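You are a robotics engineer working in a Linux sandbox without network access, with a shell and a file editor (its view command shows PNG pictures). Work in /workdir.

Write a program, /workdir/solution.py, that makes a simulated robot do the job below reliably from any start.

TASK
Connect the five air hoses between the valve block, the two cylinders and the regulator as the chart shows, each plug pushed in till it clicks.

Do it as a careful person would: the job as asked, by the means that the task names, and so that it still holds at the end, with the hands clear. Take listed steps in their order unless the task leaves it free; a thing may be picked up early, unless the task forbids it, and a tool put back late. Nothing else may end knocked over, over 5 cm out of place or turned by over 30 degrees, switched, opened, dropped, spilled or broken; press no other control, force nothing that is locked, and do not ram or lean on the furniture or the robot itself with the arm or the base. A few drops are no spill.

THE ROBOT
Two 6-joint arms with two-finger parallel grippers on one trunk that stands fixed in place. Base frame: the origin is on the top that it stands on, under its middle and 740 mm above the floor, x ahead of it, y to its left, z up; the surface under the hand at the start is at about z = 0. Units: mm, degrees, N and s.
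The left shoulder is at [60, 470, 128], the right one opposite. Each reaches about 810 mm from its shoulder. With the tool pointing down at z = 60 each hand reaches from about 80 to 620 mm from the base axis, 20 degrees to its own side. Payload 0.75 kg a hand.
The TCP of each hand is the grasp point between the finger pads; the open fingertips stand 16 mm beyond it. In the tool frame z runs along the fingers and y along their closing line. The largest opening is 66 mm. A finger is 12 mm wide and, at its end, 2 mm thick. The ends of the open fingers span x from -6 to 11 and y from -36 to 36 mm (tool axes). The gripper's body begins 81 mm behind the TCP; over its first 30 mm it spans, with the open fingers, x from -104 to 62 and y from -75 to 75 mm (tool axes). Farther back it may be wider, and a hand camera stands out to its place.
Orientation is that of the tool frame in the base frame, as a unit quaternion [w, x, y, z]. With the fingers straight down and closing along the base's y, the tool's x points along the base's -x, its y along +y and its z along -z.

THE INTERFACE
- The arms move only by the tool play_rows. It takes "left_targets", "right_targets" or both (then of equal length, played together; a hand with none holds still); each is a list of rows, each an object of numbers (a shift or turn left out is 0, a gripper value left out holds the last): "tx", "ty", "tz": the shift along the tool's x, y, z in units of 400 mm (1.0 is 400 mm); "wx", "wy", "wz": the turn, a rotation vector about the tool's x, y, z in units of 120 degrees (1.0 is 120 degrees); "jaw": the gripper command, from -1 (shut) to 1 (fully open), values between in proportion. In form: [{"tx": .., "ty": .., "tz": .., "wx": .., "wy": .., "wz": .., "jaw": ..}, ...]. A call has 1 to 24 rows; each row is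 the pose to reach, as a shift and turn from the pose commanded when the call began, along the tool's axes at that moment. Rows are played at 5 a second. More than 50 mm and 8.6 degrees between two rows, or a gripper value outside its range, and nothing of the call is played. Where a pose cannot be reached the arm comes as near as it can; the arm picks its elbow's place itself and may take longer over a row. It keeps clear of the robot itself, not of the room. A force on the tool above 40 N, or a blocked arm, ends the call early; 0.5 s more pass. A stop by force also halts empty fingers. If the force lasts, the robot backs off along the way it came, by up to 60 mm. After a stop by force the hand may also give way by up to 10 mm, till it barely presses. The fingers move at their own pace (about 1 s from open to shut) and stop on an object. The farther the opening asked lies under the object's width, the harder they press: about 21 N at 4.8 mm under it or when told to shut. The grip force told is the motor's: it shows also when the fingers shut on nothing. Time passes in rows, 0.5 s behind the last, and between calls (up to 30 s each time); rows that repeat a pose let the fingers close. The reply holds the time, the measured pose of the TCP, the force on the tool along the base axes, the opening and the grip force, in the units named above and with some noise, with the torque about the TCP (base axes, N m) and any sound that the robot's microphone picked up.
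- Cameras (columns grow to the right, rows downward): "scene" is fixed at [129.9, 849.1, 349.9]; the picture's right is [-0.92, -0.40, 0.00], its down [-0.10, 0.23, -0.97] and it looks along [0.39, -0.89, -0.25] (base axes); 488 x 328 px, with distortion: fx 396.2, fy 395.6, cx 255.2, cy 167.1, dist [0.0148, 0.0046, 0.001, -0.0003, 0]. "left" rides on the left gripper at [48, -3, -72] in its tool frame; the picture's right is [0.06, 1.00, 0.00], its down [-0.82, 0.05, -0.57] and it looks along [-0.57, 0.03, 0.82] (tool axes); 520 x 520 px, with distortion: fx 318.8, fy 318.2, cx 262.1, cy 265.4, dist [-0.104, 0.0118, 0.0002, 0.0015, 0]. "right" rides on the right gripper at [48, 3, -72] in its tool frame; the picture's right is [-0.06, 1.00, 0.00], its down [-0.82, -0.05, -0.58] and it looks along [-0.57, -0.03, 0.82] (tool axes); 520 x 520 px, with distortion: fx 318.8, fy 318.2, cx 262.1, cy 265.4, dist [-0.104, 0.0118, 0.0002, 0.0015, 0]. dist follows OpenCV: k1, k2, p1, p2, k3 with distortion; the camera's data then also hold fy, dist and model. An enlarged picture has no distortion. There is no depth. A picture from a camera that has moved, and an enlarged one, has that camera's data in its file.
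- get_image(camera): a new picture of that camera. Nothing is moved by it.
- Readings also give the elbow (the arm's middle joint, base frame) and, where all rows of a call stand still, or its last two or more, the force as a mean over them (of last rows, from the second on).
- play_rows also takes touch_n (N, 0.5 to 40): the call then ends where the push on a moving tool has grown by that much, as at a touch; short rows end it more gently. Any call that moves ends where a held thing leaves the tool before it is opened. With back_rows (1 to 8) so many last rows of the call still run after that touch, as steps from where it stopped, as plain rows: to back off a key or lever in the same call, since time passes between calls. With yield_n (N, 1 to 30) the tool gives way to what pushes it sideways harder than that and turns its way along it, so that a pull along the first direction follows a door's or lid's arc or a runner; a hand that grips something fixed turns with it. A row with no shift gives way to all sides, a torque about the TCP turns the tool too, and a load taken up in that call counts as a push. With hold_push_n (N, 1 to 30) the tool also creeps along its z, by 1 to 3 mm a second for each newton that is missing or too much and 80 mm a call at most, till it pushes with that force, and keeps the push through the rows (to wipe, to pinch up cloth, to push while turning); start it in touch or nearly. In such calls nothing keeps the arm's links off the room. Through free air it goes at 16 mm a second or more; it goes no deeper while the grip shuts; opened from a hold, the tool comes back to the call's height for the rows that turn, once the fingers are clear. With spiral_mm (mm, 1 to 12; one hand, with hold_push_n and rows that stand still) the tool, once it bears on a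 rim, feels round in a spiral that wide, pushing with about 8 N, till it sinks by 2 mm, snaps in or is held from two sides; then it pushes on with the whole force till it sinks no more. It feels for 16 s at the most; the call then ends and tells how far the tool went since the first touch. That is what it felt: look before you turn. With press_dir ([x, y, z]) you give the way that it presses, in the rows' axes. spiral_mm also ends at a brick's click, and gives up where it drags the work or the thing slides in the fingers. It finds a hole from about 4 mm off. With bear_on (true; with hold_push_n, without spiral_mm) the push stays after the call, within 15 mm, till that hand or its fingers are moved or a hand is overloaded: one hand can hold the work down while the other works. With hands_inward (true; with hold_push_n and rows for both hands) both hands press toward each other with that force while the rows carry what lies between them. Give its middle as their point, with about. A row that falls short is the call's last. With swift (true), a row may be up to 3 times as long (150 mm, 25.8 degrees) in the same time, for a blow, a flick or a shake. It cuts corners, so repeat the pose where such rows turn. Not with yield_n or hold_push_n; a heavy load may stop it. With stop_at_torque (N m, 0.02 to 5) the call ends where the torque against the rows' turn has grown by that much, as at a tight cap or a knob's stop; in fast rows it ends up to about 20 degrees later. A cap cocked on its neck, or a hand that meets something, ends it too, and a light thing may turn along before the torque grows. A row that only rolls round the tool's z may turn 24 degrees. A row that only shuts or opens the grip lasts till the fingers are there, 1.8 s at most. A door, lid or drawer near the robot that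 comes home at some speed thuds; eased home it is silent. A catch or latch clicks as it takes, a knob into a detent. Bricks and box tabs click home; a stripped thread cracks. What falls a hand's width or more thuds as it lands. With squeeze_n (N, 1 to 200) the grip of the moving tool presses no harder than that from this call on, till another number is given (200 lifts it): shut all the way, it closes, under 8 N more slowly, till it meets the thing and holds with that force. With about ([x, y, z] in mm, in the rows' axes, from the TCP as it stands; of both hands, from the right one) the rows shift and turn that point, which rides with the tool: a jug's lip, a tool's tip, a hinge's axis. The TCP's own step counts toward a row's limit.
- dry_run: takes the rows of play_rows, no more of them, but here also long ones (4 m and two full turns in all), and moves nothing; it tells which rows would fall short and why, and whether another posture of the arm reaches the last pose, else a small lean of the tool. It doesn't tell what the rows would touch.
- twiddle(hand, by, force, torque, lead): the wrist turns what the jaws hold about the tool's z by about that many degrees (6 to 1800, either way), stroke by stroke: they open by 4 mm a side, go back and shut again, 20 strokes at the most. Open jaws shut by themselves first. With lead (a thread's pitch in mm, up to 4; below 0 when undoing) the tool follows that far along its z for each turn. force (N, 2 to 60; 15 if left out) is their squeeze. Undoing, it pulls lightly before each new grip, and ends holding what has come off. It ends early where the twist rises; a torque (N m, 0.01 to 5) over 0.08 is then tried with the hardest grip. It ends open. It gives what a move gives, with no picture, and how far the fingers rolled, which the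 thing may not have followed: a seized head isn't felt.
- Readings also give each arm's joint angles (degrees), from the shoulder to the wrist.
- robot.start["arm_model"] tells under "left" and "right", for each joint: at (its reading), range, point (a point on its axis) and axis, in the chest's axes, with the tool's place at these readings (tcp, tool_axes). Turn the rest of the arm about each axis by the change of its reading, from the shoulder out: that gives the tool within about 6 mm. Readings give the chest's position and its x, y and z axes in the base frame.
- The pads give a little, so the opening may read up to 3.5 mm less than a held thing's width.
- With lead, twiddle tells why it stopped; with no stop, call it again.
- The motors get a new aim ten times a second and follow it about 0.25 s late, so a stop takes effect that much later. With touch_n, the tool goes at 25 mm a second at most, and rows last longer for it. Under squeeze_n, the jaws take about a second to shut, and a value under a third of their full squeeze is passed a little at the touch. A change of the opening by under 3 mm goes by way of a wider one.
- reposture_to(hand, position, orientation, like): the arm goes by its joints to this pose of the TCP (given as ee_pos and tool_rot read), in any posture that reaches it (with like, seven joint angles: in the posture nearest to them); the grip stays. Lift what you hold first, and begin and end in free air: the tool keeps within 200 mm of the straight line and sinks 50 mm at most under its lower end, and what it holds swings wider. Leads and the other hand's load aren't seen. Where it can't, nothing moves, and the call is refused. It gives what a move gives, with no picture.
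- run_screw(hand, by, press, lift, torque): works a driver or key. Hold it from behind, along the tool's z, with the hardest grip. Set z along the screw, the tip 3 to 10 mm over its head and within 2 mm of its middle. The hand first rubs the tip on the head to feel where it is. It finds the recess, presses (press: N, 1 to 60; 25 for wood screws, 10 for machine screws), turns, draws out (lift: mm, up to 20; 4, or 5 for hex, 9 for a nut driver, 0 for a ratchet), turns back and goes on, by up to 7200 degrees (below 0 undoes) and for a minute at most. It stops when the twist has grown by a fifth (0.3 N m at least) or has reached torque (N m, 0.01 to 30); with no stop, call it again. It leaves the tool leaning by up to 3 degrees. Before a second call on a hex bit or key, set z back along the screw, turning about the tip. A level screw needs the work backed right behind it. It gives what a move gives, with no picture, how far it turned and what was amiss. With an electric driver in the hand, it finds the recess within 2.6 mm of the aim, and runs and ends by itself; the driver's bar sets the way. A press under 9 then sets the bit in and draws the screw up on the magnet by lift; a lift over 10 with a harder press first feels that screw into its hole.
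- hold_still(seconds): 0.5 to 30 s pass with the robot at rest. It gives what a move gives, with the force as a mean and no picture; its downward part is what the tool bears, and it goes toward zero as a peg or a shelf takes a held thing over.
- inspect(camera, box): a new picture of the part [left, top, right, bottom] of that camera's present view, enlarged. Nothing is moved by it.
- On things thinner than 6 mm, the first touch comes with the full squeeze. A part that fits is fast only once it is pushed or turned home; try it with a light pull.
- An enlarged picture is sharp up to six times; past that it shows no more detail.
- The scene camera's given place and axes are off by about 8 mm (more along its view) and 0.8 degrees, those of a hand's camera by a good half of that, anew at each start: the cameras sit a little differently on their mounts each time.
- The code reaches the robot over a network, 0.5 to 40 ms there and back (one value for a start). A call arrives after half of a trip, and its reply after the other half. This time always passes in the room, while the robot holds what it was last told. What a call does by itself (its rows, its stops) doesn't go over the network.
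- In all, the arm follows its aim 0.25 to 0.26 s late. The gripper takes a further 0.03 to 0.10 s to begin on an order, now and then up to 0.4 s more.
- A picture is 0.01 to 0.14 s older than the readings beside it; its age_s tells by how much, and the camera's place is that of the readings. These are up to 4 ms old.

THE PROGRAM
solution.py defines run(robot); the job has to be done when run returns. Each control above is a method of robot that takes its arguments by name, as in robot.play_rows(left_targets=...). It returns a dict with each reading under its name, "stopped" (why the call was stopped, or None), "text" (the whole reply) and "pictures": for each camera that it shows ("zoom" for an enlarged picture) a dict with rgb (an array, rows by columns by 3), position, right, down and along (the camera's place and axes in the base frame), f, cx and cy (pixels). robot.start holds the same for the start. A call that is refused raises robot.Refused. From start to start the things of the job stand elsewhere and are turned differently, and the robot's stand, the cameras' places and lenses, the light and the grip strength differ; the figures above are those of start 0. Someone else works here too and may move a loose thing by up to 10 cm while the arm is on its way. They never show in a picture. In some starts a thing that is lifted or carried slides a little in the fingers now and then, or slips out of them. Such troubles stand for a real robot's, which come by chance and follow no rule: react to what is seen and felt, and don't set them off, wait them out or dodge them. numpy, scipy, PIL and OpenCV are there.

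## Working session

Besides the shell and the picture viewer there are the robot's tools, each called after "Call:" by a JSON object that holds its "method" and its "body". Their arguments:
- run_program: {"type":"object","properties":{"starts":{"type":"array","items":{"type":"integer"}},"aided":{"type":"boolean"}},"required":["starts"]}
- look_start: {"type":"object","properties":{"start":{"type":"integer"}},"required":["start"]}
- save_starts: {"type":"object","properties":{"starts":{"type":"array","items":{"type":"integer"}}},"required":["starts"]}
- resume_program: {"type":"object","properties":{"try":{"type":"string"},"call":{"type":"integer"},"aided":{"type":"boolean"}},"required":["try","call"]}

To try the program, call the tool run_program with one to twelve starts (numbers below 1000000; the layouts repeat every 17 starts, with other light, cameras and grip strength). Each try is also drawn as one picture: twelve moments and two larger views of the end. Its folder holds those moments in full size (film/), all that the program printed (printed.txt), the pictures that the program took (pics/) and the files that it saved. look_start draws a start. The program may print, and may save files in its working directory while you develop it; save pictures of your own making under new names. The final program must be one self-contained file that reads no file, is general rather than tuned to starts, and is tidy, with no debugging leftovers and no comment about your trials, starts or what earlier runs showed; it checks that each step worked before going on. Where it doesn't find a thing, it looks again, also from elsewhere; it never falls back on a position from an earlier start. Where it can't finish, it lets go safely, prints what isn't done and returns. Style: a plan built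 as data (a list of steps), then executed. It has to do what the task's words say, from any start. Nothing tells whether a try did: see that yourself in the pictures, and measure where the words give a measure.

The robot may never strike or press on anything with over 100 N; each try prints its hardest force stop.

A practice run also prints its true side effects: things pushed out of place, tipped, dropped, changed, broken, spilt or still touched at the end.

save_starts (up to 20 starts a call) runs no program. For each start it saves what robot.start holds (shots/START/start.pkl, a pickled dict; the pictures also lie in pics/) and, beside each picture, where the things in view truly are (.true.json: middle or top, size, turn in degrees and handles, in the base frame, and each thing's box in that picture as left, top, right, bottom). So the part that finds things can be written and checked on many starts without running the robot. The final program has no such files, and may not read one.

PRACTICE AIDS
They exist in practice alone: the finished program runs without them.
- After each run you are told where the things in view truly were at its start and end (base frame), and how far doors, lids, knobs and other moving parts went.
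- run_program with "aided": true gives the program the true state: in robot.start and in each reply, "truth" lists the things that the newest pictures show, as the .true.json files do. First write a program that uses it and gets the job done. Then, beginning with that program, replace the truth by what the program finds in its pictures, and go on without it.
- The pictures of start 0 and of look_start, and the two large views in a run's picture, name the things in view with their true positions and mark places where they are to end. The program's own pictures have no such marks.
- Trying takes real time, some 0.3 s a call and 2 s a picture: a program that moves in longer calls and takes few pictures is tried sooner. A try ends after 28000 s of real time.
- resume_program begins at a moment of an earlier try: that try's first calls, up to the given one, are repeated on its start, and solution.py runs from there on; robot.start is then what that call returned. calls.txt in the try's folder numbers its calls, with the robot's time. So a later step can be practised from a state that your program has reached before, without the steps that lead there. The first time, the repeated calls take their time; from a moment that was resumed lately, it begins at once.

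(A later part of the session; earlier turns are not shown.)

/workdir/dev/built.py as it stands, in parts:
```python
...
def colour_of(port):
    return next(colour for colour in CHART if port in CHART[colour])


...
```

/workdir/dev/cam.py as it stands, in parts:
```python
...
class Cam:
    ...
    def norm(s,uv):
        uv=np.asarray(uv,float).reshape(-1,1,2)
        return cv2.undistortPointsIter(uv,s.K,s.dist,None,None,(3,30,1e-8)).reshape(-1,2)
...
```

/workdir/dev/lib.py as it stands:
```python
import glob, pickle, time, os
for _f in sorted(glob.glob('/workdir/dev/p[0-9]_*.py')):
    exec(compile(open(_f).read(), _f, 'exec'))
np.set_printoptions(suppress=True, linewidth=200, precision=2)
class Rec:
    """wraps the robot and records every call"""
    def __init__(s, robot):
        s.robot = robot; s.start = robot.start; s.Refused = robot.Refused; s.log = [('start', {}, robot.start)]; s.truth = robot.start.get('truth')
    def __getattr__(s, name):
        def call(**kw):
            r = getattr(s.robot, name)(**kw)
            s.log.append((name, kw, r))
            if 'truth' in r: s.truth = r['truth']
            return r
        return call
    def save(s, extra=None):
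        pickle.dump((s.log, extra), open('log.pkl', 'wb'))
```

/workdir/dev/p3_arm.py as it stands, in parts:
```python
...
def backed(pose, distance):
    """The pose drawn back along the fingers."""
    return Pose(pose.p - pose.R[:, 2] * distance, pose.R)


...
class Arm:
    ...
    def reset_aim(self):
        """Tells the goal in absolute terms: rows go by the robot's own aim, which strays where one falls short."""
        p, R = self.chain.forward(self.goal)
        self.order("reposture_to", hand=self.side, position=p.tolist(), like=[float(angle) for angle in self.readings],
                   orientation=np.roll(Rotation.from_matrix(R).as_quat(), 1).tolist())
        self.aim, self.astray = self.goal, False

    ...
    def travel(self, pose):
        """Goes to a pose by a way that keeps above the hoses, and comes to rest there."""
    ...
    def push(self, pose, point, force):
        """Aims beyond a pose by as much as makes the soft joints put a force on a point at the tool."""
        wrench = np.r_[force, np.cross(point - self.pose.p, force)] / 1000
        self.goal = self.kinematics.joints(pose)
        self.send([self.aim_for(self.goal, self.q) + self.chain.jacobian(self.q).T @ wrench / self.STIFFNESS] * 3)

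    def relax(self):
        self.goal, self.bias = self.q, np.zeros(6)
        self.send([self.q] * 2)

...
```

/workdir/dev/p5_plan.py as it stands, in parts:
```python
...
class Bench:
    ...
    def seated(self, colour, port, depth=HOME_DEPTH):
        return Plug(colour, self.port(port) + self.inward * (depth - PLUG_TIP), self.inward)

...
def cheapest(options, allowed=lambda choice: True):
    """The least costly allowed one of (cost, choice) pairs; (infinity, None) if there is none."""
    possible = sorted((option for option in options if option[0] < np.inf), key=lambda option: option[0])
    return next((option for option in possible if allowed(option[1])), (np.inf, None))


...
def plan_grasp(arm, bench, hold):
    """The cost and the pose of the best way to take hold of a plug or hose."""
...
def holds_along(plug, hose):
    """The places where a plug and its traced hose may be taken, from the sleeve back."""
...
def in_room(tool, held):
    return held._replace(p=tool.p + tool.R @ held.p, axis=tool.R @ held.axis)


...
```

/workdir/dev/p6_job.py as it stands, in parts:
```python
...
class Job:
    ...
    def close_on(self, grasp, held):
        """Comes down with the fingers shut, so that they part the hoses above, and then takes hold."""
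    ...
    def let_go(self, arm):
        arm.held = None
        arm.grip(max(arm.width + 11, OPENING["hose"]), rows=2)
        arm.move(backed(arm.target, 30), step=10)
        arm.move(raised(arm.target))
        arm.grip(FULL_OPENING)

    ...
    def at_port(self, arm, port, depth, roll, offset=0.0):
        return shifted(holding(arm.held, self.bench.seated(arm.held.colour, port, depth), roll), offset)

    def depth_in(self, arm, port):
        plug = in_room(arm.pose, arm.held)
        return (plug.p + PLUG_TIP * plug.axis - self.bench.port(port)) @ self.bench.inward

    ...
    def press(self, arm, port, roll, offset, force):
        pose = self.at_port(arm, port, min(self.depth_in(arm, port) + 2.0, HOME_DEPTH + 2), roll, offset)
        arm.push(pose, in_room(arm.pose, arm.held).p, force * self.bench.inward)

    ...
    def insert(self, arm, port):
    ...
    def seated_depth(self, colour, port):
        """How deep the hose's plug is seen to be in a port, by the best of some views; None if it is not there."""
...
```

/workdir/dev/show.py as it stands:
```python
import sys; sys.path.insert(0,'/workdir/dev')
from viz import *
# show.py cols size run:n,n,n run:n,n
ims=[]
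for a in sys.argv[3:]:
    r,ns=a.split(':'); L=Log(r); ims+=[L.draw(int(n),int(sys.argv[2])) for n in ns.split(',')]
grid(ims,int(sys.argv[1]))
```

Call:
{"method": "run_program", "body": {"starts": [1701,1719,1737,1755,1774,1792,1810,1828,1851,1853,1883,1897]}}

```text
start 1701: the program ran to its end; ended at 842 s after 598 calls; force stops 0; side effects: none; picture: runs/020_start1701/film.png
truly, at the start (base frame, mm): red air hose middle [342.0, 340.0, 4.0]; red hose plug middle [477.0, 341.0, 9.0], turned -108.0 degrees; red hose plug middle [451.0, 261.0, 9.0], turned -108.0 degrees; yellow air hose middle [268.0, 95.0, 4.0]; yellow hose plug middle [391.0, 148.0, 9.0], turned -85.0 degrees; yellow hose plug middle [398.0, 64.0, 9.0], turned -85.0 degrees; green air hose middle [229.0, -208.0, 4.0]; green hose plug middle [311.0, -102.0, 9.0], turned -56.0 degrees; green hose plug middle [358.0, -171.0, 9.0], turned -56.0 degrees; black air hose middle [325.0, -43.0, 4.0]; black hose plug middle [451.0, -13.0, 9.0], turned -90.0 degrees; black hose plug middle [452.0, -97.0, 9.0], turned -90.0 degrees; blue air hose middle [314.0, -314.0, 4.0]; blue hose plug middle [446.0, -287.0, 9.0], turned -97.0 degrees; blue hose plug middle [436.0, -370.0, 9.0], turned -97.0 degrees; hose chart middle [710.0, 34.0, 197.0], turned -89.0 degrees
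truly, at the end (base frame, mm): red air hose middle [379.0, 205.0, 26.0]; red hose plug middle [496.0, 315.0, 45.0], turned -90.0 degrees; red hose plug middle [496.0, 95.0, 45.0], turned -90.0 degrees; yellow air hose middle [371.0, 191.0, 24.0]; yellow hose plug middle [496.0, 225.0, 45.0], turned -90.0 degrees; yellow hose plug middle [496.0, 145.0, 45.0], turned -90.0 degrees; green air hose middle [396.0, -112.0, 31.0]; green hose plug middle [496.0, 45.0, 45.0], turned -89.0 degrees; green hose plug middle [496.0, -270.0, 45.0], turned -91.0 degrees; black air hose middle [375.0, -80.0, 22.0]; black hose plug middle [496.0, -6.0, 45.0], turned -88.0 degrees; black hose plug middle [496.0, -170.0, 45.0], turned -90.0 degrees; blue air hose middle [393.0, -205.0, 32.0]; blue hose plug middle [496.0, -55.0, 45.0], turned -89.0 degrees; blue hose plug middle [496.0, -355.0, 45.0], turned -90.0 degrees
All five hoses are connected. | setbacks 0 tugs 3 line-ups 10 pops 0
calls 598 pics 123 time 842.2 cpu 203

start 1719: the program ran to its end; ended at 876 s after 624 calls; force stops 0; side effects: none; picture: runs/020_start1719/film.png
truly, at the start (base frame, mm): red air hose middle [332.0, 227.0, 4.0]; red hose plug middle [464.0, 250.0, 9.0], turned -98.0 degrees; red hose plug middle [452.0, 167.0, 9.0], turned -98.0 degrees; yellow air hose middle [253.0, -31.0, 4.0]; yellow hose plug middle [382.0, 8.0, 9.0], turned -91.0 degrees; yellow hose plug middle [380.0, -79.0, 9.0], turned -91.0 degrees; green air hose middle [316.0, -255.0, 4.0]; green hose plug middle [429.0, -182.0, 9.0], turned -76.0 degrees; green hose plug middle [450.0, -264.0, 9.0], turned -76.0 degrees; black air hose middle [342.0, -108.0, 5.0]; black hose plug middle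 [458.0, -48.0, 8.0], turned -81.0 degrees; black hose plug middle [478.0, -132.0, 8.0], turned -85.0 degrees; blue air hose middle [314.0, -429.0, 4.0]; blue hose plug middle [425.0, -353.0, 9.0], turned -74.0 degrees; blue hose plug middle [448.0, -434.0, 9.0], turned -74.0 degrees; hose chart middle [692.0, 43.0, 197.0], turned -97.0 degrees
truly, at the end (base frame, mm): red air hose middle [380.0, 156.0, 23.0]; red hose plug middle [496.0, 265.0, 45.0], turned -90.0 degrees; red hose plug middle [496.0, 45.0, 45.0], turned -90.0 degrees; yellow air hose middle [371.0, 136.0, 25.0]; yellow hose plug middle [496.0, 175.0, 45.0], turned -90.0 degrees; yellow hose plug middle [496.0, 95.0, 45.0], turned -90.0 degrees; green air hose middle [401.0, -162.0, 27.0]; green hose plug middle [496.0, -5.0, 45.0], turned -89.0 degrees; green hose plug middle [496.0, -320.0, 44.0], turned -91.0 degrees; black air hose middle [374.0, -137.0, 23.0]; black hose plug middle [496.0, -55.0, 45.0], turned -90.0 degrees; black hose plug middle [495.0, -220.0, 45.0], turned -91.0 degrees; blue air hose middle [392.0, -257.0, 33.0]; blue hose plug middle [496.0, -106.0, 45.0], turned -88.0 degrees; blue hose plug middle [496.0, -405.0, 45.0], turned -90.0 degrees
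All five hoses are connected. | setbacks 1 tugs 4 line-ups 10 pops 0
calls 624 pics 130 time 876.3 cpu 237

start 1737: the program ran to its end; ended at 912 s after 631 calls; force stops 0; side effects: none; picture: runs/020_start1737/film.png
truly, at the start (base frame, mm): red air hose middle [197.0, 53.0, 4.0]; red hose plug middle [293.0, 148.0, 9.0], turned -64.0 degrees; red hose plug middle [330.0, 72.0, 9.0], turned -64.0 degrees; yellow air hose middle [313.0, 129.0, 10.0]; yellow hose plug middle [447.0, 113.0, 9.0], turned -121.0 degrees; yellow hose plug middle [404.0, 41.0, 9.0], turned -121.0 degrees; green air hose middle [183.0, -123.0, 5.0]; green hose plug middle [313.0, -91.0, 9.0], turned -94.0 degrees; green hose plug middle [307.0, -175.0, 9.0], turned -95.0 degrees; black air hose middle [330.0, -179.0, 4.0]; black hose plug middle [434.0, -94.0, 9.0], turned -69.0 degrees; black hose plug middle [464.0, -173.0, 9.0], turned -69.0 degrees; blue air hose middle [273.0, -384.0, 4.0]; blue hose plug middle [400.0, -339.0, 9.0], turned -88.0 degrees; blue hose plug middle [402.0, -423.0, 9.0], turned -88.0 degrees; hose chart middle [709.0, 39.0, 197.0], turned -90.0 degrees
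truly, at the end (base frame, mm): red air hose middle [378.0, 154.0, 31.0]; red hose plug middle [496.0, 265.0, 45.0], turned -90.0 degrees; red hose plug middle [496.0, 45.0, 45.0], turned -90.0 degrees; yellow air hose middle [376.0, 120.0, 25.0]; yellow hose plug middle [496.0, 175.0, 45.0], turned -90.0 degrees; yellow hose plug middle [496.0, 95.0, 45.0], turned -90.0 degrees; green air hose middle [396.0, -162.0, 32.0]; green hose plug middle [496.0, -5.0, 45.0], turned -89.0 degrees; green hose plug middle [496.0, -320.0, 45.0], turned -91.0 degrees; black air hose middle [375.0, -138.0, 22.0]; black hose plug middle [496.0, -55.0, 45.0], turned -90.0 degrees; black hose plug middle [496.0, -220.0, 45.0], turned -90.0 degrees; blue air hose middle [393.0, -256.0, 33.0]; blue hose plug middle [496.0, -105.0, 45.0], turned -89.0 degrees; blue hose plug middle [496.0, -405.0, 45.0], turned -91.0 degrees
All five hoses are connected. | setbacks 0 tugs 3 line-ups 10 pops 0
calls 631 pics 132 time 912.4 cpu 231

start 1755: the program ran to its end; ended at 848 s after 596 calls; force stops 0; side effects: none; picture: runs/020_start1755/film.png
truly, at the start (base frame, mm): red air hose middle [305.0, 184.0, 5.0]; red hose plug middle [376.0, 291.0, 9.0], turned -57.0 degrees; red hose plug middle [431.0, 239.0, 9.0], turned -48.0 degrees; yellow air hose middle [315.0, 144.0, 7.0]; yellow hose plug middle [452.0, 156.0, 8.0], turned -101.0 degrees; yellow hose plug middle [427.0, 85.0, 8.0], turned -97.0 degrees; green air hose middle [222.0, -119.0, 4.0]; green hose plug middle [326.0, -35.0, 9.0], turned -69.0 degrees; green hose plug middle [356.0, -114.0, 9.0], turned -69.0 degrees; black air hose middle [349.0, 26.0, 7.0]; black hose plug middle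 [480.0, 28.0, 9.0], turned -105.0 degrees; black hose plug middle [458.0, -53.0, 9.0], turned -105.0 degrees; blue air hose middle [356.0, -322.0, 4.0]; blue hose plug middle [442.0, -220.0, 9.0], turned -58.0 degrees; blue hose plug middle [486.0, -291.0, 9.0], turned -58.0 degrees; hose chart middle [696.0, 40.0, 197.0], turned -85.0 degrees
truly, at the end (base frame, mm): red air hose middle [380.0, 206.0, 23.0]; red hose plug middle [496.0, 315.0, 45.0], turned -90.0 degrees; red hose plug middle [496.0, 95.0, 45.0], turned -90.0 degrees; yellow air hose middle [371.0, 187.0, 25.0]; yellow hose plug middle [496.0, 225.0, 45.0], turned -90.0 degrees; yellow hose plug middle [496.0, 145.0, 45.0], turned -90.0 degrees; green air hose middle [396.0, -111.0, 30.0]; green hose plug middle [496.0, 45.0, 45.0], turned -89.0 degrees; green hose plug middle [496.0, -269.0, 45.0], turned -92.0 degrees; black air hose middle [385.0, -116.0, 24.0]; black hose plug middle [496.0, -6.0, 45.0], turned -88.0 degrees; black hose plug middle [496.0, -170.0, 44.0], turned -91.0 degrees; blue air hose middle [394.0, -205.0, 27.0]; blue hose plug middle [496.0, -55.0, 45.0], turned -89.0 degrees; blue hose plug middle [496.0, -355.0, 45.0], turned -90.0 degrees
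All five hoses are connected. | setbacks 0 tugs 3 line-ups 10 pops 0
calls 596 pics 126 time 848.4 cpu 208

start 1774: the program ran to its end; ended at 850 s after 628 calls; force stops 0; side effects: none; picture: runs/020_start1774/film.png
truly, at the start (base frame, mm): red air hose middle [320.0, 238.0, 4.0]; red hose plug middle [421.0, 326.0, 9.0], turned -68.0 degrees; red hose plug middle [453.0, 248.0, 9.0], turned -68.0 degrees; yellow air hose middle [248.0, 89.0, 4.0]; yellow hose plug middle [371.0, 142.0, 9.0], turned -85.0 degrees; yellow hose plug middle [379.0, 58.0, 9.0], turned -85.0 degrees; green air hose middle [282.0, -159.0, 6.0]; green hose plug middle [402.0, -99.0, 9.0], turned -80.0 degrees; green hose plug middle [415.0, -182.0, 8.0], turned -82.0 degrees; black air hose middle [361.0, -91.0, 4.0]; black hose plug middle [480.0, -28.0, 9.0], turned -80.0 degrees; black hose plug middle [494.0, -111.0, 9.0], turned -80.0 degrees; blue air hose middle [298.0, -391.0, 4.0]; blue hose plug middle [400.0, -304.0, 9.0], turned -68.0 degrees; blue hose plug middle [432.0, -382.0, 9.0], turned -68.0 degrees; hose chart middle [708.0, 47.0, 197.0], turned -88.0 degrees
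truly, at the end (base frame, mm): red air hose middle [380.0, 206.0, 24.0]; red hose plug middle [496.0, 315.0, 45.0], turned -90.0 degrees; red hose plug middle [496.0, 95.0, 45.0], turned -90.0 degrees; yellow air hose middle [371.0, 186.0, 25.0]; yellow hose plug middle [496.0, 225.0, 45.0], turned -90.0 degrees; yellow hose plug middle [496.0, 145.0, 45.0], turned -90.0 degrees; green air hose middle [396.0, -111.0, 31.0]; green hose plug middle [496.0, 44.0, 45.0], turned -88.0 degrees; green hose plug middle [496.0, -269.0, 45.0], turned -92.0 degrees; black air hose middle [375.0, -89.0, 22.0]; black hose plug middle [496.0, -5.0, 45.0], turned -90.0 degrees; black hose plug middle [496.0, -170.0, 45.0], turned -90.0 degrees; blue air hose middle [392.0, -205.0, 31.0]; blue hose plug middle [496.0, -56.0, 45.0], turned -88.0 degrees; blue hose plug middle [496.0, -355.0, 45.0], turned -91.0 degrees
All five hoses are connected. | setbacks 0 tugs 4 line-ups 10 pops 0
calls 628 pics 126 time 849.5 cpu 206

start 1792: the program ran to its end; ended at 895 s after 638 calls; force stops 0; side effects: none; picture: runs/020_start1792/film.png
truly, at the start (base frame, mm): red air hose middle [304.0, 160.0, 4.0]; red hose plug middle [428.0, 209.0, 9.0], turned -88.0 degrees; red hose plug middle [433.0, 126.0, 9.0], turned -87.0 degrees; yellow air hose middle [333.0, 214.0, 5.0]; yellow hose plug middle [464.0, 252.0, 8.0], turned -92.0 degrees; yellow hose plug middle [457.0, 168.0, 9.0], turned -92.0 degrees; green air hose middle [237.0, -158.0, 6.0]; green hose plug middle [363.0, -97.0, 9.0], turned -80.0 degrees; green hose plug middle [365.0, -200.0, 9.0], turned -89.0 degrees; black air hose middle [343.0, -85.0, 4.0]; black hose plug middle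 [460.0, -14.0, 9.0], turned -76.0 degrees; black hose plug middle [473.0, -97.0, 9.0], turned -75.0 degrees; blue air hose middle [278.0, -344.0, 4.0]; blue hose plug middle [383.0, -261.0, 9.0], turned -70.0 degrees; blue hose plug middle [412.0, -339.0, 9.0], turned -70.0 degrees; hose chart middle [698.0, 13.0, 197.0], turned -87.0 degrees
truly, at the end (base frame, mm): red air hose middle [379.0, 206.0, 28.0]; red hose plug middle [496.0, 315.0, 45.0], turned -90.0 degrees; red hose plug middle [496.0, 95.0, 45.0], turned -90.0 degrees; yellow air hose middle [371.0, 186.0, 23.0]; yellow hose plug middle [496.0, 225.0, 45.0], turned -91.0 degrees; yellow hose plug middle [496.0, 145.0, 45.0], turned -90.0 degrees; green air hose middle [396.0, -111.0, 32.0]; green hose plug middle [496.0, 45.0, 45.0], turned -89.0 degrees; green hose plug middle [496.0, -269.0, 45.0], turned -92.0 degrees; black air hose middle [375.0, -88.0, 23.0]; black hose plug middle [496.0, -5.0, 45.0], turned -90.0 degrees; black hose plug middle [496.0, -170.0, 45.0], turned -90.0 degrees; blue air hose middle [393.0, -205.0, 33.0]; blue hose plug middle [496.0, -55.0, 45.0], turned -90.0 degrees; blue hose plug middle [496.0, -355.0, 45.0], turned -91.0 degrees
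All five hoses are connected. | setbacks 0 tugs 5 line-ups 10 pops 0
calls 638 pics 132 time 894.6 cpu 231

start 1810: the program ran to its end; ended at 857 s after 606 calls; force stops 0; side effects: none; picture: runs/020_start1810/film.png
truly, at the start (base frame, mm): red air hose middle [303.0, 237.0, 4.0]; red hose plug middle [428.0, 286.0, 9.0], turned -87.0 degrees; red hose plug middle [433.0, 202.0, 9.0], turned -87.0 degrees; yellow air hose middle [287.0, 108.0, 4.0]; yellow hose plug middle [416.0, 154.0, 9.0], turned -87.0 degrees; yellow hose plug middle [412.0, 84.0, 9.0], turned -79.0 degrees; green air hose middle [235.0, -215.0, 9.0]; green hose plug middle [307.0, -101.0, 9.0], turned -53.0 degrees; green hose plug middle [370.0, -182.0, 9.0], turned -60.0 degrees; black air hose middle [291.0, 7.0, 5.0]; black hose plug middle [416.0, -5.0, 8.0], turned -113.0 degrees; black hose plug middle [410.0, -45.0, 8.0], turned -98.0 degrees; blue air hose middle [229.0, -248.0, 4.0]; blue hose plug middle [353.0, -299.0, 9.0], turned -129.0 degrees; blue hose plug middle [313.0, -344.0, 9.0], turned -119.0 degrees; hose chart middle [715.0, -53.0, 197.0], turned -89.0 degrees
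truly, at the end (base frame, mm): red air hose middle [379.0, 205.0, 26.0]; red hose plug middle [496.0, 315.0, 45.0], turned -90.0 degrees; red hose plug middle [496.0, 95.0, 45.0], turned -91.0 degrees; yellow air hose middle [371.0, 191.0, 24.0]; yellow hose plug middle [496.0, 225.0, 45.0], turned -90.0 degrees; yellow hose plug middle [496.0, 145.0, 45.0], turned -90.0 degrees; green air hose middle [397.0, -112.0, 32.0]; green hose plug middle [496.0, 45.0, 45.0], turned -89.0 degrees; green hose plug middle [496.0, -270.0, 45.0], turned -91.0 degrees; black air hose middle [374.0, -87.0, 23.0]; black hose plug middle [496.0, -5.0, 45.0], turned -90.0 degrees; black hose plug middle [496.0, -170.0, 45.0], turned -90.0 degrees; blue air hose middle [393.0, -206.0, 32.0]; blue hose plug middle [496.0, -55.0, 45.0], turned -89.0 degrees; blue hose plug middle [496.0, -355.0, 45.0], turned -90.0 degrees
All five hoses are connected. | setbacks 0 tugs 3 line-ups 10 pops 0
calls 606 pics 123 time 857.0 cpu 223

start 1828: the program ran to its end; ended at 805 s after 568 calls; force stops 0; side effects: none; picture: runs/020_start1828/film.png
truly, at the start (base frame, mm): red air hose middle [293.0, 203.0, 6.0]; red hose plug middle [390.0, 301.0, 9.0], turned -61.0 degrees; red hose plug middle [423.0, 222.0, 9.0], turned -62.0 degrees; yellow air hose middle [317.0, 110.0, 6.0]; yellow hose plug middle [439.0, 142.0, 8.0], turned -98.0 degrees; yellow hose plug middle [448.0, 60.0, 9.0], turned -95.0 degrees; green air hose middle [329.0, -174.0, 4.0]; green hose plug middle [450.0, -121.0, 9.0], turned -88.0 degrees; green hose plug middle [461.0, -205.0, 9.0], turned -84.0 degrees; black air hose middle [367.0, 20.0, 6.0]; black hose plug middle [477.0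, 99.0, 9.0], turned -74.0 degrees; black hose plug middle [502.0, 16.0, 9.0], turned -73.0 degrees; blue air hose middle [240.0, -190.0, 6.0]; blue hose plug middle [360.0, -213.0, 14.0], turned -119.0 degrees; blue hose plug middle [362.0, -239.0, 9.0], turned -98.0 degrees; hose chart middle [703.0, 70.0, 197.0], turned -90.0 degrees
truly, at the end (base frame, mm): red air hose middle [380.0, 206.0, 23.0]; red hose plug middle [496.0, 315.0, 45.0], turned -90.0 degrees; red hose plug middle [496.0, 95.0, 45.0], turned -90.0 degrees; yellow air hose middle [371.0, 187.0, 25.0]; yellow hose plug middle [496.0, 225.0, 45.0], turned -90.0 degrees; yellow hose plug middle [496.0, 145.0, 45.0], turned -90.0 degrees; green air hose middle [397.0, -112.0, 28.0]; green hose plug middle [496.0, 44.0, 45.0], turned -88.0 degrees; green hose plug middle [496.0, -270.0, 45.0], turned -91.0 degrees; black air hose middle [374.0, -88.0, 24.0]; black hose plug middle [496.0, -5.0, 45.0], turned -90.0 degrees; black hose plug middle [496.0, -170.0, 45.0], turned -91.0 degrees; blue air hose middle [394.0, -205.0, 28.0]; blue hose plug middle [496.0, -55.0, 45.0], turned -89.0 degrees; blue hose plug middle [496.0, -355.0, 45.0], turned -90.0 degrees
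All five hoses are connected. | setbacks 0 tugs 1 line-ups 10 pops 0
calls 568 pics 120 time 805.4 cpu 200

start 1851: the program ran to its end; ended at 823 s after 588 calls; force stops 0; side effects: none; picture: runs/020_start1851/film.png
truly, at the start (base frame, mm): red air hose middle [326.0, 220.0, 4.0]; red hose plug middle [433.0, 295.0, 9.0], turned -77.0 degrees; red hose plug middle [463.0, 216.0, 9.0], turned -73.0 degrees; yellow air hose middle [333.0, 206.0, 9.0]; yellow hose plug middle [435.0, 135.0, 9.0], turned -144.0 degrees; yellow hose plug middle [399.0, 86.0, 9.0], turned -138.0 degrees; green air hose middle [272.0, -54.0, 4.0]; green hose plug middle [403.0, -24.0, 9.0], turned -95.0 degrees; green hose plug middle [395.0, -107.0, 9.0], turned -95.0 degrees; black air hose middle [368.0, -70.0, 11.0]; black hose plug middle [501.0, -91.0, 9.0], turned -119.0 degrees; black hose plug middle [460.0, -164.0, 8.0], turned -119.0 degrees; blue air hose middle [242.0, -307.0, 4.0]; blue hose plug middle [368.0, -261.0, 9.0], turned -88.0 degrees; blue hose plug middle [371.0, -345.0, 9.0], turned -88.0 degrees; hose chart middle [692.0, 5.0, 197.0], turned -91.0 degrees
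truly, at the end (base frame, mm): red air hose middle [380.0, 206.0, 25.0]; red hose plug middle [496.0, 315.0, 45.0], turned -90.0 degrees; red hose plug middle [496.0, 95.0, 45.0], turned -90.0 degrees; yellow air hose middle [371.0, 183.0, 23.0]; yellow hose plug middle [496.0, 145.0, 45.0], turned -90.0 degrees; green air hose middle [396.0, -112.0, 35.0]; green hose plug middle [496.0, 44.0, 45.0], turned -88.0 degrees; green hose plug middle [496.0, -270.0, 45.0], turned -91.0 degrees; black air hose middle [375.0, -94.0, 24.0]; black hose plug middle [496.0, -5.0, 45.0], turned -89.0 degrees; black hose plug middle [496.0, -170.0, 45.0], turned -90.0 degrees; blue air hose middle [392.0, -206.0, 34.0]; blue hose plug middle [495.0, -56.0, 45.0], turned -88.0 degrees; blue hose plug middle [496.0, -355.0, 45.0], turned -90.0 degrees
All five hoses are connected. | setbacks 0 tugs 3 line-ups 10 pops 0
calls 588 pics 121 time 823.0 cpu 219

start 1853: the program ran to its end; ended at 1046 s after 741 calls; force stops 0; side effects: none; picture: runs/020_start1853/film.png
truly, at the start (base frame, mm): red air hose middle [353.0, 368.0, 4.0]; red hose plug middle [485.0, 343.0, 9.0], turned -119.0 degrees; red hose plug middle [445.0, 270.0, 9.0], turned -119.0 degrees; yellow air hose middle [284.0, 37.0, 4.0]; yellow hose plug middle [373.0, 138.0, 9.0], turned -59.0 degrees; yellow hose plug middle [415.0, 66.0, 9.0], turned -59.0 degrees; green air hose middle [228.0, -108.0, 5.0]; green hose plug middle [355.0, -44.0, 8.0], turned -78.0 degrees; green hose plug middle [351.0, -122.0, 9.0], turned -74.0 degrees; black air hose middle [359.0, -4.0, 9.0]; black hose plug middle [484.0, 50.0, 8.0], turned -90.0 degrees; black hose plug middle [484.0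, -34.0, 9.0], turned -89.0 degrees; blue air hose middle [247.0, -199.0, 6.0]; blue hose plug middle [373.0, -187.0, 9.0], turned -106.0 degrees; blue hose plug middle [369.0, -264.0, 9.0], turned -101.0 degrees; hose chart middle [676.0, 109.0, 197.0], turned -94.0 degrees
truly, at the end (base frame, mm): red air hose middle [380.0, 205.0, 23.0]; red hose plug middle [496.0, 315.0, 45.0], turned -90.0 degrees; red hose plug middle [496.0, 95.0, 45.0], turned -90.0 degrees; yellow air hose middle [371.0, 186.0, 25.0]; yellow hose plug middle [496.0, 225.0, 45.0], turned -90.0 degrees; yellow hose plug middle [496.0, 145.0, 45.0], turned -90.0 degrees; green air hose middle [395.0, -114.0, 35.0]; green hose plug middle [495.0, 44.0, 45.0], turned -87.0 degrees; green hose plug middle [496.0, -270.0, 45.0], turned -91.0 degrees; black air hose middle [378.0, -106.0, 23.0]; black hose plug middle [496.0, -6.0, 45.0], turned -88.0 degrees; black hose plug middle [494.0, -170.0, 44.0], turned -91.0 degrees; blue air hose middle [393.0, -201.0, 28.0]; blue hose plug middle [496.0, -55.0, 45.0], turned -88.0 degrees; blue hose plug middle [496.0, -354.0, 45.0], turned -92.0 degrees
All five hoses are connected. | setbacks 0 tugs 6 line-ups 11 pops 0
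calls 741 pics 147 time 1046.5 cpu 270

start 1883: the program ran to its end; ended at 1000 s after 676 calls; force stops 0; side effects: none; picture: runs/020_start1883/film.png
truly, at the start (base frame, mm): red air hose middle [252.0, 208.0, 4.0]; red hose plug middle [386.0, 197.0, 9.0], turned -113.0 degrees; red hose plug middle [353.0, 120.0, 9.0], turned -113.0 degrees; yellow air hose middle [204.0, -76.0, 6.0]; yellow hose plug middle [327.0, -25.0, 9.0], turned -86.0 degrees; yellow hose plug middle [335.0, -112.0, 8.0], turned -88.0 degrees; green air hose middle [112.0, -208.0, 6.0]; green hose plug middle [234.0, -136.0, 8.0], turned -78.0 degrees; green hose plug middle [241.0, -242.0, 9.0], turned -83.0 degrees; black air hose middle [290.0, -24.0, 4.0]; black hose plug middle [421.0, 6.0, 9.0], turned -96.0 degrees; black hose plug middle [413.0, -78.0, 9.0], turned -95.0 degrees; blue air hose middle [171.0, -294.0, 6.0]; blue hose plug middle [293.0, -258.0, 9.0], turned -92.0 degrees; blue hose plug middle [304.0, -331.0, 9.0], turned -90.0 degrees
truly, at the end (base frame, mm): red air hose middle [330.0, 105.0, 23.0]; red hose plug middle [446.0, 215.0, 45.0], turned -89.0 degrees; red hose plug middle [446.0, -5.0, 45.0], turned -90.0 degrees; yellow air hose middle [321.0, 86.0, 25.0]; yellow hose plug middle [446.0, 125.0, 45.0], turned -90.0 degrees; yellow hose plug middle [446.0, 45.0, 45.0], turned -90.0 degrees; green air hose middle [346.0, -213.0, 34.0]; green hose plug middle [446.0, -55.0, 45.0], turned -89.0 degrees; green hose plug middle [446.0, -370.0, 45.0], turned -91.0 degrees; black air hose middle [325.0, -186.0, 22.0]; black hose plug middle [446.0, -105.0, 45.0], turned -90.0 degrees; black hose plug middle [446.0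, -270.0, 45.0], turned -91.0 degrees; blue air hose middle [344.0, -299.0, 29.0]; blue hose plug middle [446.0, -155.0, 45.0], turned -90.0 degrees; blue hose plug middle [446.0, -454.0, 44.0], turned -92.0 degrees
All five hoses are connected. | setbacks 1 tugs 3 line-ups 10 pops 0
calls 676 pics 144 time 1000.0 cpu 281

start 1897: the program ran to its end; ended at 1178 s after 825 calls; force stops 0; side effects: none; picture: runs/020_start1897/film.png
truly, at the start (base frame, mm): red air hose middle [289.0, 151.0, 4.0]; red hose plug middle [419.0, 188.0, 9.0], turned -92.0 degrees; red hose plug middle [415.0, 105.0, 9.0], turned -92.0 degrees; yellow air hose middle [222.0, -8.0, 6.0]; yellow hose plug middle [337.0, 61.0, 9.0], turned -76.0 degrees; yellow hose plug middle [354.0, -15.0, 9.0], turned -76.0 degrees; green air hose middle [196.0, -222.0, 4.0]; green hose plug middle [330.0, -224.0, 9.0], turned -109.0 degrees; green hose plug middle [302.0, -303.0, 9.0], turned -109.0 degrees; black air hose middle [204.0, -68.0, 5.0]; black hose plug middle [335.0, -76.0, 9.0], turned -111.0 degrees; black hose plug middle [313.0, -145.0, 9.0], turned -108.0 degrees; blue air hose middle [292.0, -355.0, 4.0]; blue hose plug middle [426.0, -327.0, 9.0], turned -101.0 degrees; blue hose plug middle [411.0, -409.0, 9.0], turned -101.0 degrees
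truly, at the end (base frame, mm): red air hose middle [330.0, 105.0, 22.0]; red hose plug middle [446.0, 215.0, 45.0], turned -89.0 degrees; red hose plug middle [446.0, -5.0, 45.0], turned -90.0 degrees; yellow air hose middle [357.0, 17.0, 30.0]; yellow hose plug middle [446.0, 124.0, 45.0], turned -88.0 degrees; yellow hose plug middle [446.0, 44.0, 45.0], turned -86.0 degrees; green air hose middle [356.0, -199.0, 34.0]; green hose plug middle [446.0, -54.0, 45.0], turned -92.0 degrees; green hose plug middle [446.0, -369.0, 45.0], turned -92.0 degrees; black air hose middle [325.0, -197.0, 27.0]; black hose plug middle [446.0, -105.0, 45.0], turned -89.0 degrees; black hose plug middle [446.0, -270.0, 45.0], turned -91.0 degrees; blue air hose middle [357.0, -319.0, 30.0]; blue hose plug middle [445.0, -156.0, 45.0], turned -86.0 degrees; blue hose plug middle [446.0, -455.0, 45.0], turned -91.0 degrees
All five hoses are connected. | setbacks 0 tugs 4 line-ups 12 pops 2
calls 825 pics 180 time 1177.6 cpu 284
```

```bash
cd /workdir; dev/tr.sh 020_start{1719,1853,1851,1883,1897} | grep -v "^calib\|^plan" | cut -c1-230; for r in 1853 1719 1851 1897; do grep "seated" runs/020_start$r/trace.txt | awk '{print $3,$5,$7}' | tr '\n' ';' ; echo; done
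```

```text
== 020_start1719
cross bla>yel@282
P1r 4r [152] gre 449,-256,8 16,1 >P2 R s c0.0 p25 ~ !the plug sits too askew in the fingers for port P2 [170] laid down 400,-269
P2r 3r [268] red 453,259,7 -7,0 >F1 L s c0.0 p25 ~ OK
2l F2l [399] yel 374,-61,9 -59,-0 >1 L hose36 c0.0 p25 w4.8 [415] laid down 338,11
[424] yel 361,-16,8 -55,-0 >1 L s c0.0 p25 ~ OK
OUTr [509] blu 456,-317,7 10,1 >IN R hose36 c0.0 p26 w4.7 [525] laid down 379,-340
[534] blu 450,-293,8 23,0 >IN R hose36 c0.0 p20 w5.1 [550] laid down 357,-332
[559] blu 426,-275,8 35,1 >IN R s c3.0 p25 ~ OK
All five hoses are connected.
== 020_start1853
cross bla>gre@298 bla>yel@382 gre>blu@187 blu>gre@248
P1r 4r [155] red 488,342,6 -29,1 >F1 L s c0.0 p25 ~ OK
[197] red 473,252,8 3,1 >2 L  ~ OK
[242] yel 373,137,7 30,1 >F2 L hose36 c0.0 p30 w4.7 [258] laid down 301,102
[267] yel 344,125,7 27,2 >F2 L s c0.1 p30 ~ OK
1l OUTr [401] gre 378,-117,8 64,1 >P2 R hose36 c0.5 p26 w4.9 [414]NOTE right hand out of reach, approached as far as the arm can: row 1 (row 1: the arm can't take that pose from this posture; short by 0.0 mm and 4.0 degre [417] la
[427] gre 391,-203,9 46,-1 >P2 R ferrule22 c1.0 p20 w7.1 [445] laid down 375,-284
[458] gre 411,-266,8 25,0 >P2 R ferrule22 c3.0 p20 w7.4 [479] laid down 314,-242
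[488] gre 328,-224,9 61,1 >P2 R s c0.2 p26 ~ OK
[547] gre 263,-129,9 83,1 >3 R hose36 c0.0 p35 w4.8 [564]THUD [564] laid down 212,-117
[573] gre 280,-95,9 79,0 >3 R s c0.0 p26 RIM0.1 OK [634]travelr 0,1,-11/1.4 [636]travelr -5,-1,-11/1.4
[648] blu 473,-334,12 -53,-24 >IN R hose48 c0.0 p23 w4.0 [666] laid down 380,-297
[677] blu 416,-381,10 -56,-13 >IN R s c0.0 p12 OK [735]travelr -1,1,-14/1.7
 [736] seated black depth 11.1 share 0.82 [737]travelr -2,1,-14/1.7
All five hoses are connected.
== 020_start1851
cross bla>gre@317 yel>red@392
P1r 4r [153] gre 396,-106,8 -5,0 >P2 R  [170]held29.8/s0.64 OK
[196] gre 483,-48,8 36,0 >3 R hose36 c0.0 p30 w5.4 [212] laid down 388,-69
3r F2l 1l F1l [391] red 468,215,8 -6,1 >2 L hose48 c1.6 p30 w5.3 [407] laid down 389,188
[416] red 436,166,8 -30,1 >2 L s c0.0 p25 ~ OK
OUTr [503] blu 407,-220,8 38,0 >IN R hose36 c0.0 p20 w5.3 [520] laid down 348,-274
[529] blu 391,-221,8 48,-1 >IN R s c0.4 p25 ~ OK
All five hoses are connected.
== 020_start1883
cross yel>bla@206 blu>gre@166
F1l [109] red 378,97,8 -28,0 >2 L s c0.0 p25 OK [151]travell 3,-1,-12/1.9
F2l [216] yel 321,-103,8 -50,1 >1 L  OK [257]travell 0,1,-10/1.5
P1r 4r [357] blu 306,-330,8 1,2 >OUT R hose36 c0.0 p30 w5.1 [375] laid down 229,-313
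OUTr [430] gre 292,-249,8 68,2 >P2 R s c0.0 p31 ~ OK
[476] gre 232,-216,9 80,4 >3 R s c2.2 p31 ~ 31:13.7 OK
[527] blu 433,-426,14 -48,-24 >IN R hose48 c0.1 p23 w4.4 [544] laid down 337,-392
[555] blu 405,-459,49 -52,-3 >IN R hose48 c0.0 p35 w4.5 [571] laid down 329,-376
[582] blu 355,-429,9 -40,0 UNSURE
[591] blu 379,-459,25 -56,-20 >IN R s c2.0 p16 w0.0 !the fingers did not close on the blue sleeve alone
[616] blu 372,-459,13 -56,-23 >IN R s c1.2 p20 OK
All five hoses are connected.
== 020_start1897
cross bla>yel@257 yel>bla@139
P1r 4r [157] gre 302,-304,7 -19,0 >P2 R hose36 c0.0 p30 w5.0 [173] laid down 227,-275
[182] gre 282,-299,8 -23,1 >P2 R s c2.4 p30 ~ OK
[224] gre 341,-210,9 37,-0 >3 R s c0.0 p20 [240]held19.9/s0.98 OK
[275] red 422,187,7 -3,-0 >F1 L  ~ OK
[318] red 410,104,8 -13,-0 >2 L  OK [353]travell 1,-1,-11/1.4
[361] yel 309,40,7 60,1 >F2 R hose36 c0.0 p25 w4.9 [382] laid down 259,-22
[391] yel 287,26,8 59,1 >F2 L s c0.0 p26 ~ OK
1r [490] blu 424,-412,8 -12,1 >OUT R hose36 c0.0 p31 w4.8 [509] laid down 323,-405
OUTr [563] blu 411,-330,8 15,1 >IN R s c2.5 p20 [579]POP ~ [583]held12.2/s0.89 [586]held12.3/s0.93 OK
 [626] seated green depth -2.0 share 0.00
 [628] seated green depth -2.0 share 0.00
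 [630] seated green depth -2.0 share 0.00
The green plug is not home in port P2.
[642] gre 352,-230,39 -11,23 >P2 R hose48 c0.6 p40 w8.9 [654]POP [658] laid down 206,-261
 [676] seated black depth 8.9 share 0.01
 [678] seated black depth 10.2 share 0.00
 [680] seated black depth 10.3 share 0.01
The black plug is not home in port P1.
[691] gre 251,-229,9 -26,-1 >P2 R s c1.9 p30 ~ OK
[764] bla 415,-182,12 12,-19 >P1 R s c0.6 p21 ~ OK
All five hoses are connected.
red 13.8 0.86;yellow 14.0 0.75;yellow 13.8 0.75;red 13.6 0.86;green 12.2 0.91;black 13.2 0.91;blue 12.6 0.91;seated depth share;green 13.4 0.89;blue 12.9 0.91;
red 13.0 0.84;yellow 13.1 0.80;yellow 13.3 0.75;red 12.6 0.86;green 12.8 0.95;black 14.1 0.91;blue 13.5 0.91;black 12.6 0.86;green 12.4 0.91;blue 13.3 0.91;
red 14.2 0.86;yellow 13.5 0.77;yellow 13.6 0.80;red 13.9 0.86;green 13.6 0.91;black 13.7 0.89;blue 12.6 0.86;black 13.5 0.89;green 13.4 0.89;blue 13.3 0.91;
red 14.1 0.89;yellow 14.2 0.80;yellow 13.5 0.80;red 14.1 1.00;green 13.0 0.86;black 13.6 0.91;blue 13.4 0.91;black 13.7 0.86;seated depth share;seated depth share;seated depth share;blue 13.3 0.86;red 14.0 0.86;yellow 13.9 0.82;yellow 13.6 0.86;red 14.0 1.00;green 13.1 0.86;black 13.0 0.89;blue 13.5 0.91;seated depth share;seated depth share;seated depth share;blue 13.2 0.86;red 13.8 0.86;yellow 14.0 0.84;yellow 13.4 0.82;red 14.0 1.00;green 12.9 0.86;black 12.6 0.86;blue 13.3 0.91;green 13.2 0.89;blue 13.4 0.91;red 14.1 0.91;yellow 13.8 0.80;yellow 13.3 0.84;red 14.0 1.00;green 12.8 0.86;black 12.9 0.91;blue 12.2 0.91;black 13.3 0.82;green 13.1 0.84;blue 13.2 0.91;
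```

```bash
cd /workdir; python3 - <<'P'
import pickle,cv2,glob,numpy as np
ims=[]
for r in ['020_start1853','020_start1897','019_start17','020_start1719']:
    f=sorted(glob.glob(f'/workdir/runs/{r}/film/*.png'))[-1]; im=cv2.imread(f); print(im.shape)
    h,w=im.shape[:2]; ims.append(cv2.resize(im[int(h*.25):int(h*.7),int(w*.3):int(w*.9)],(640,320),interpolation=cv2.INTER_CUBIC))
cv2.imwrite('v/m1.png',np.vstack([np.hstack(ims[:2]),np.hstack(ims[2:])]))
P
python3 dev/show.py 4 320 020_start1853:401,427,458,488,547,573,648,677,733,736,738,740
```

```text
(400, 640, 3)
(400, 640, 3)
(400, 640, 3)
(400, 640, 3)
```

View /workdir/v/m1.png

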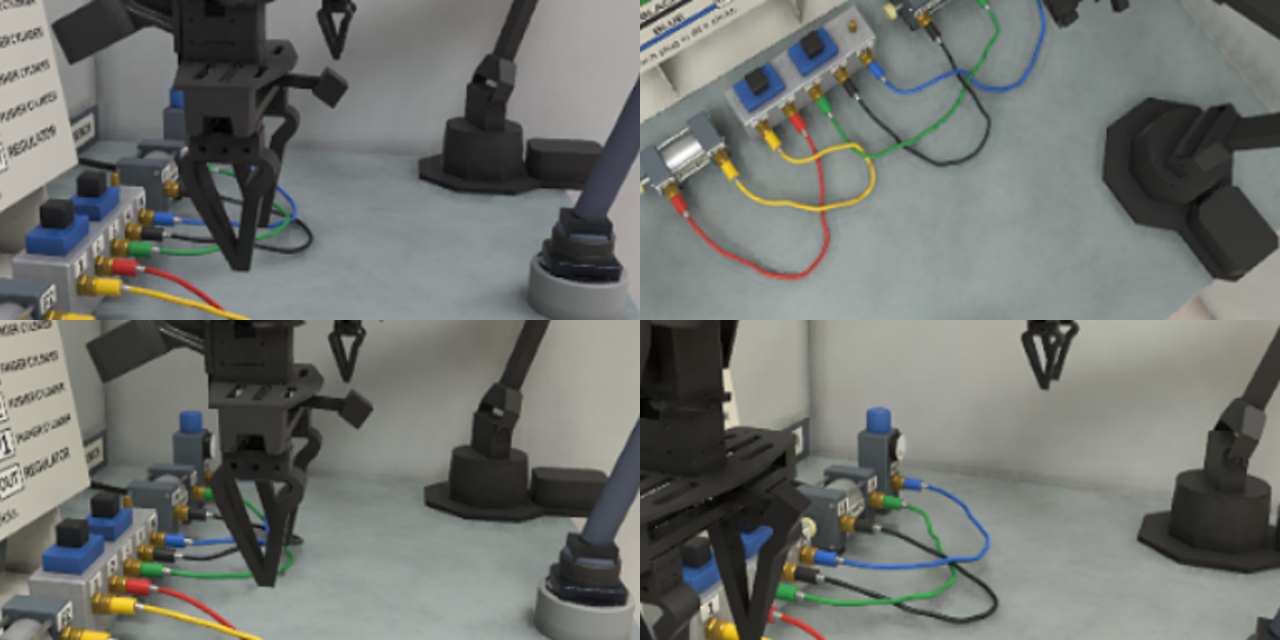

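View /workdir/v/m.png

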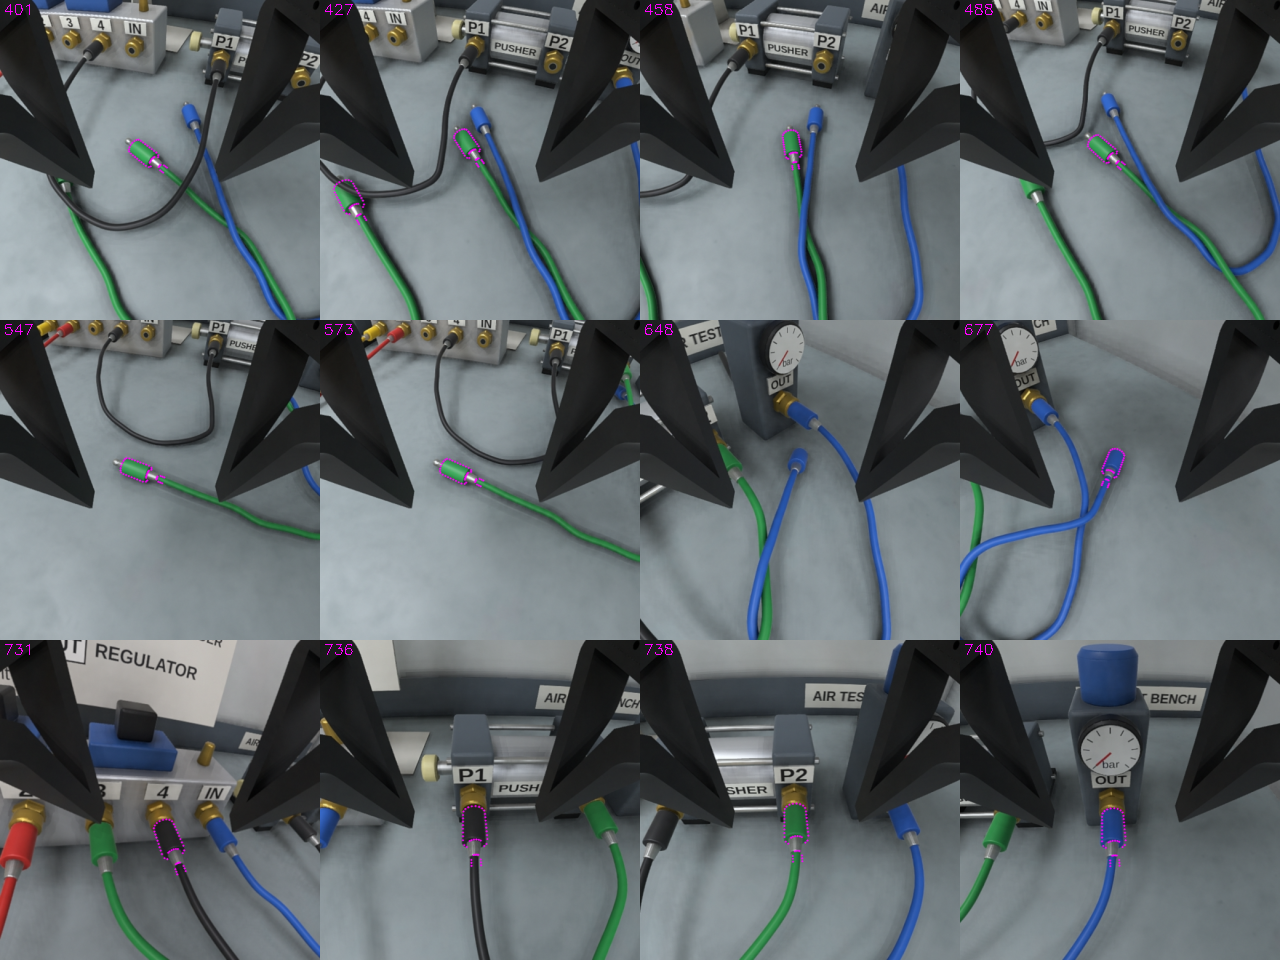

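```bash
cd /workdir; tail -4 runs/020_start1853/calls.txt | cut -c1-150; cat > dev/e8.py <<'P'
import sys; sys.path.insert(0,'/workdir/dev')
import lib
from lib import *
class Proxy:
    def __init__(s,robot,start): s.robot=robot; s.start=start; s.Refused=robot.Refused; s.truth=None; s.last=None
    def __getattr__(s,name):
        def call(**kw):
            r=getattr(s.robot,name)(**kw)
            if r.get('pictures') and 'truth' in r: s.truth=r['truth']
            if name=='play_rows': s.last=r
            if r.get('heard') or r.get('stopped'): print('   HEARD',r.get('heard'),r.get('stopped'))
            return r
        return call
def restore(robot,run):
    start,pics,tab=pickle.load(open(f'/workdir/runs/{run}/log.pkl','rb'))
    P=Proxy(robot,start); job=Job(P)
    now=robot.hold_still(seconds=0.5)
    for a in job.arms:
        n=max(k for k in pics if pics[k]['side']==a.side); a.kinematics.error=pics[n]['error']
        a.eye=Eye.__new__(Eye); a.eye.table,a.eye.fingers=tab[a.side]
        a.take(now); a.aim=a.goal=a.q; a.reset_aim()
    job.calibration.bench=pics[max(pics)]['bench']; job.bench.connected=set(PORT_ROW)
    return P,job
def run(robot):
    P,job=restore(robot,'020_start1853'); b=job.bench
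    def truth(port):
        T=[t['centre'] for t in P.truth if t['name']==colour_of(port)+' hose plug']
        return min(T,key=lambda c:np.linalg.norm(c-b.port(port)))
    def look(port):
        d=job.seated_depth(colour_of(port),port); print('seen',port,d and round(d,1),'true',truth(port)); return d
    def take(port,d):
        plug=b.seated(colour_of(port),port,d); b.connected.remove(port); hold=holds_along(plug,[])[0]
        _,g=cheapest((c,Grasp(a,hold,p)) for a in job.arms for c,p in [plan_grasp(a,b,hold)]); b.connected.add(port)
        a=job.use(g.arm); a.travel(backed(g.pose,HOVER)); job.close_on(g,plug); return a
    port='P1'
    d=look(port); a=take(port,d)
    for F in (4,8,12,17,22,27,31,34):
        job.press(a,port,0.0,0.0,F); print('push',F,round(job.depth_in(a,port),1),np.round(P.last[a.side+'_force'],1))
    a.relax(); job.let_go(a); d=look(port)
    for top in (3,6,9,12,16,20):
        if d is None: break
        a=take(port,d); 
        for F in (top*.5,top,top):
            pose=job.at_port(a,port,job.depth_in(a,port)-0.5,0.0); a.push(pose,in_room(a.pose,a.held).p,-F*b.inward)
            print('  pull',F,round(job.depth_in(a,port),1),np.round(P.last[a.side+'_force'],1))
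        a.relax(); job.let_go(a); d=look(port)
P
cat > solution.py <<'P'
import sys; sys.path.insert(0,'/workdir/dev')
from e8 import run
P
```

```text
738 1040.9 s get_image
739 1043.4 s play_rows
740 1043.4 s get_image
741 1046.5 s play_rows
```

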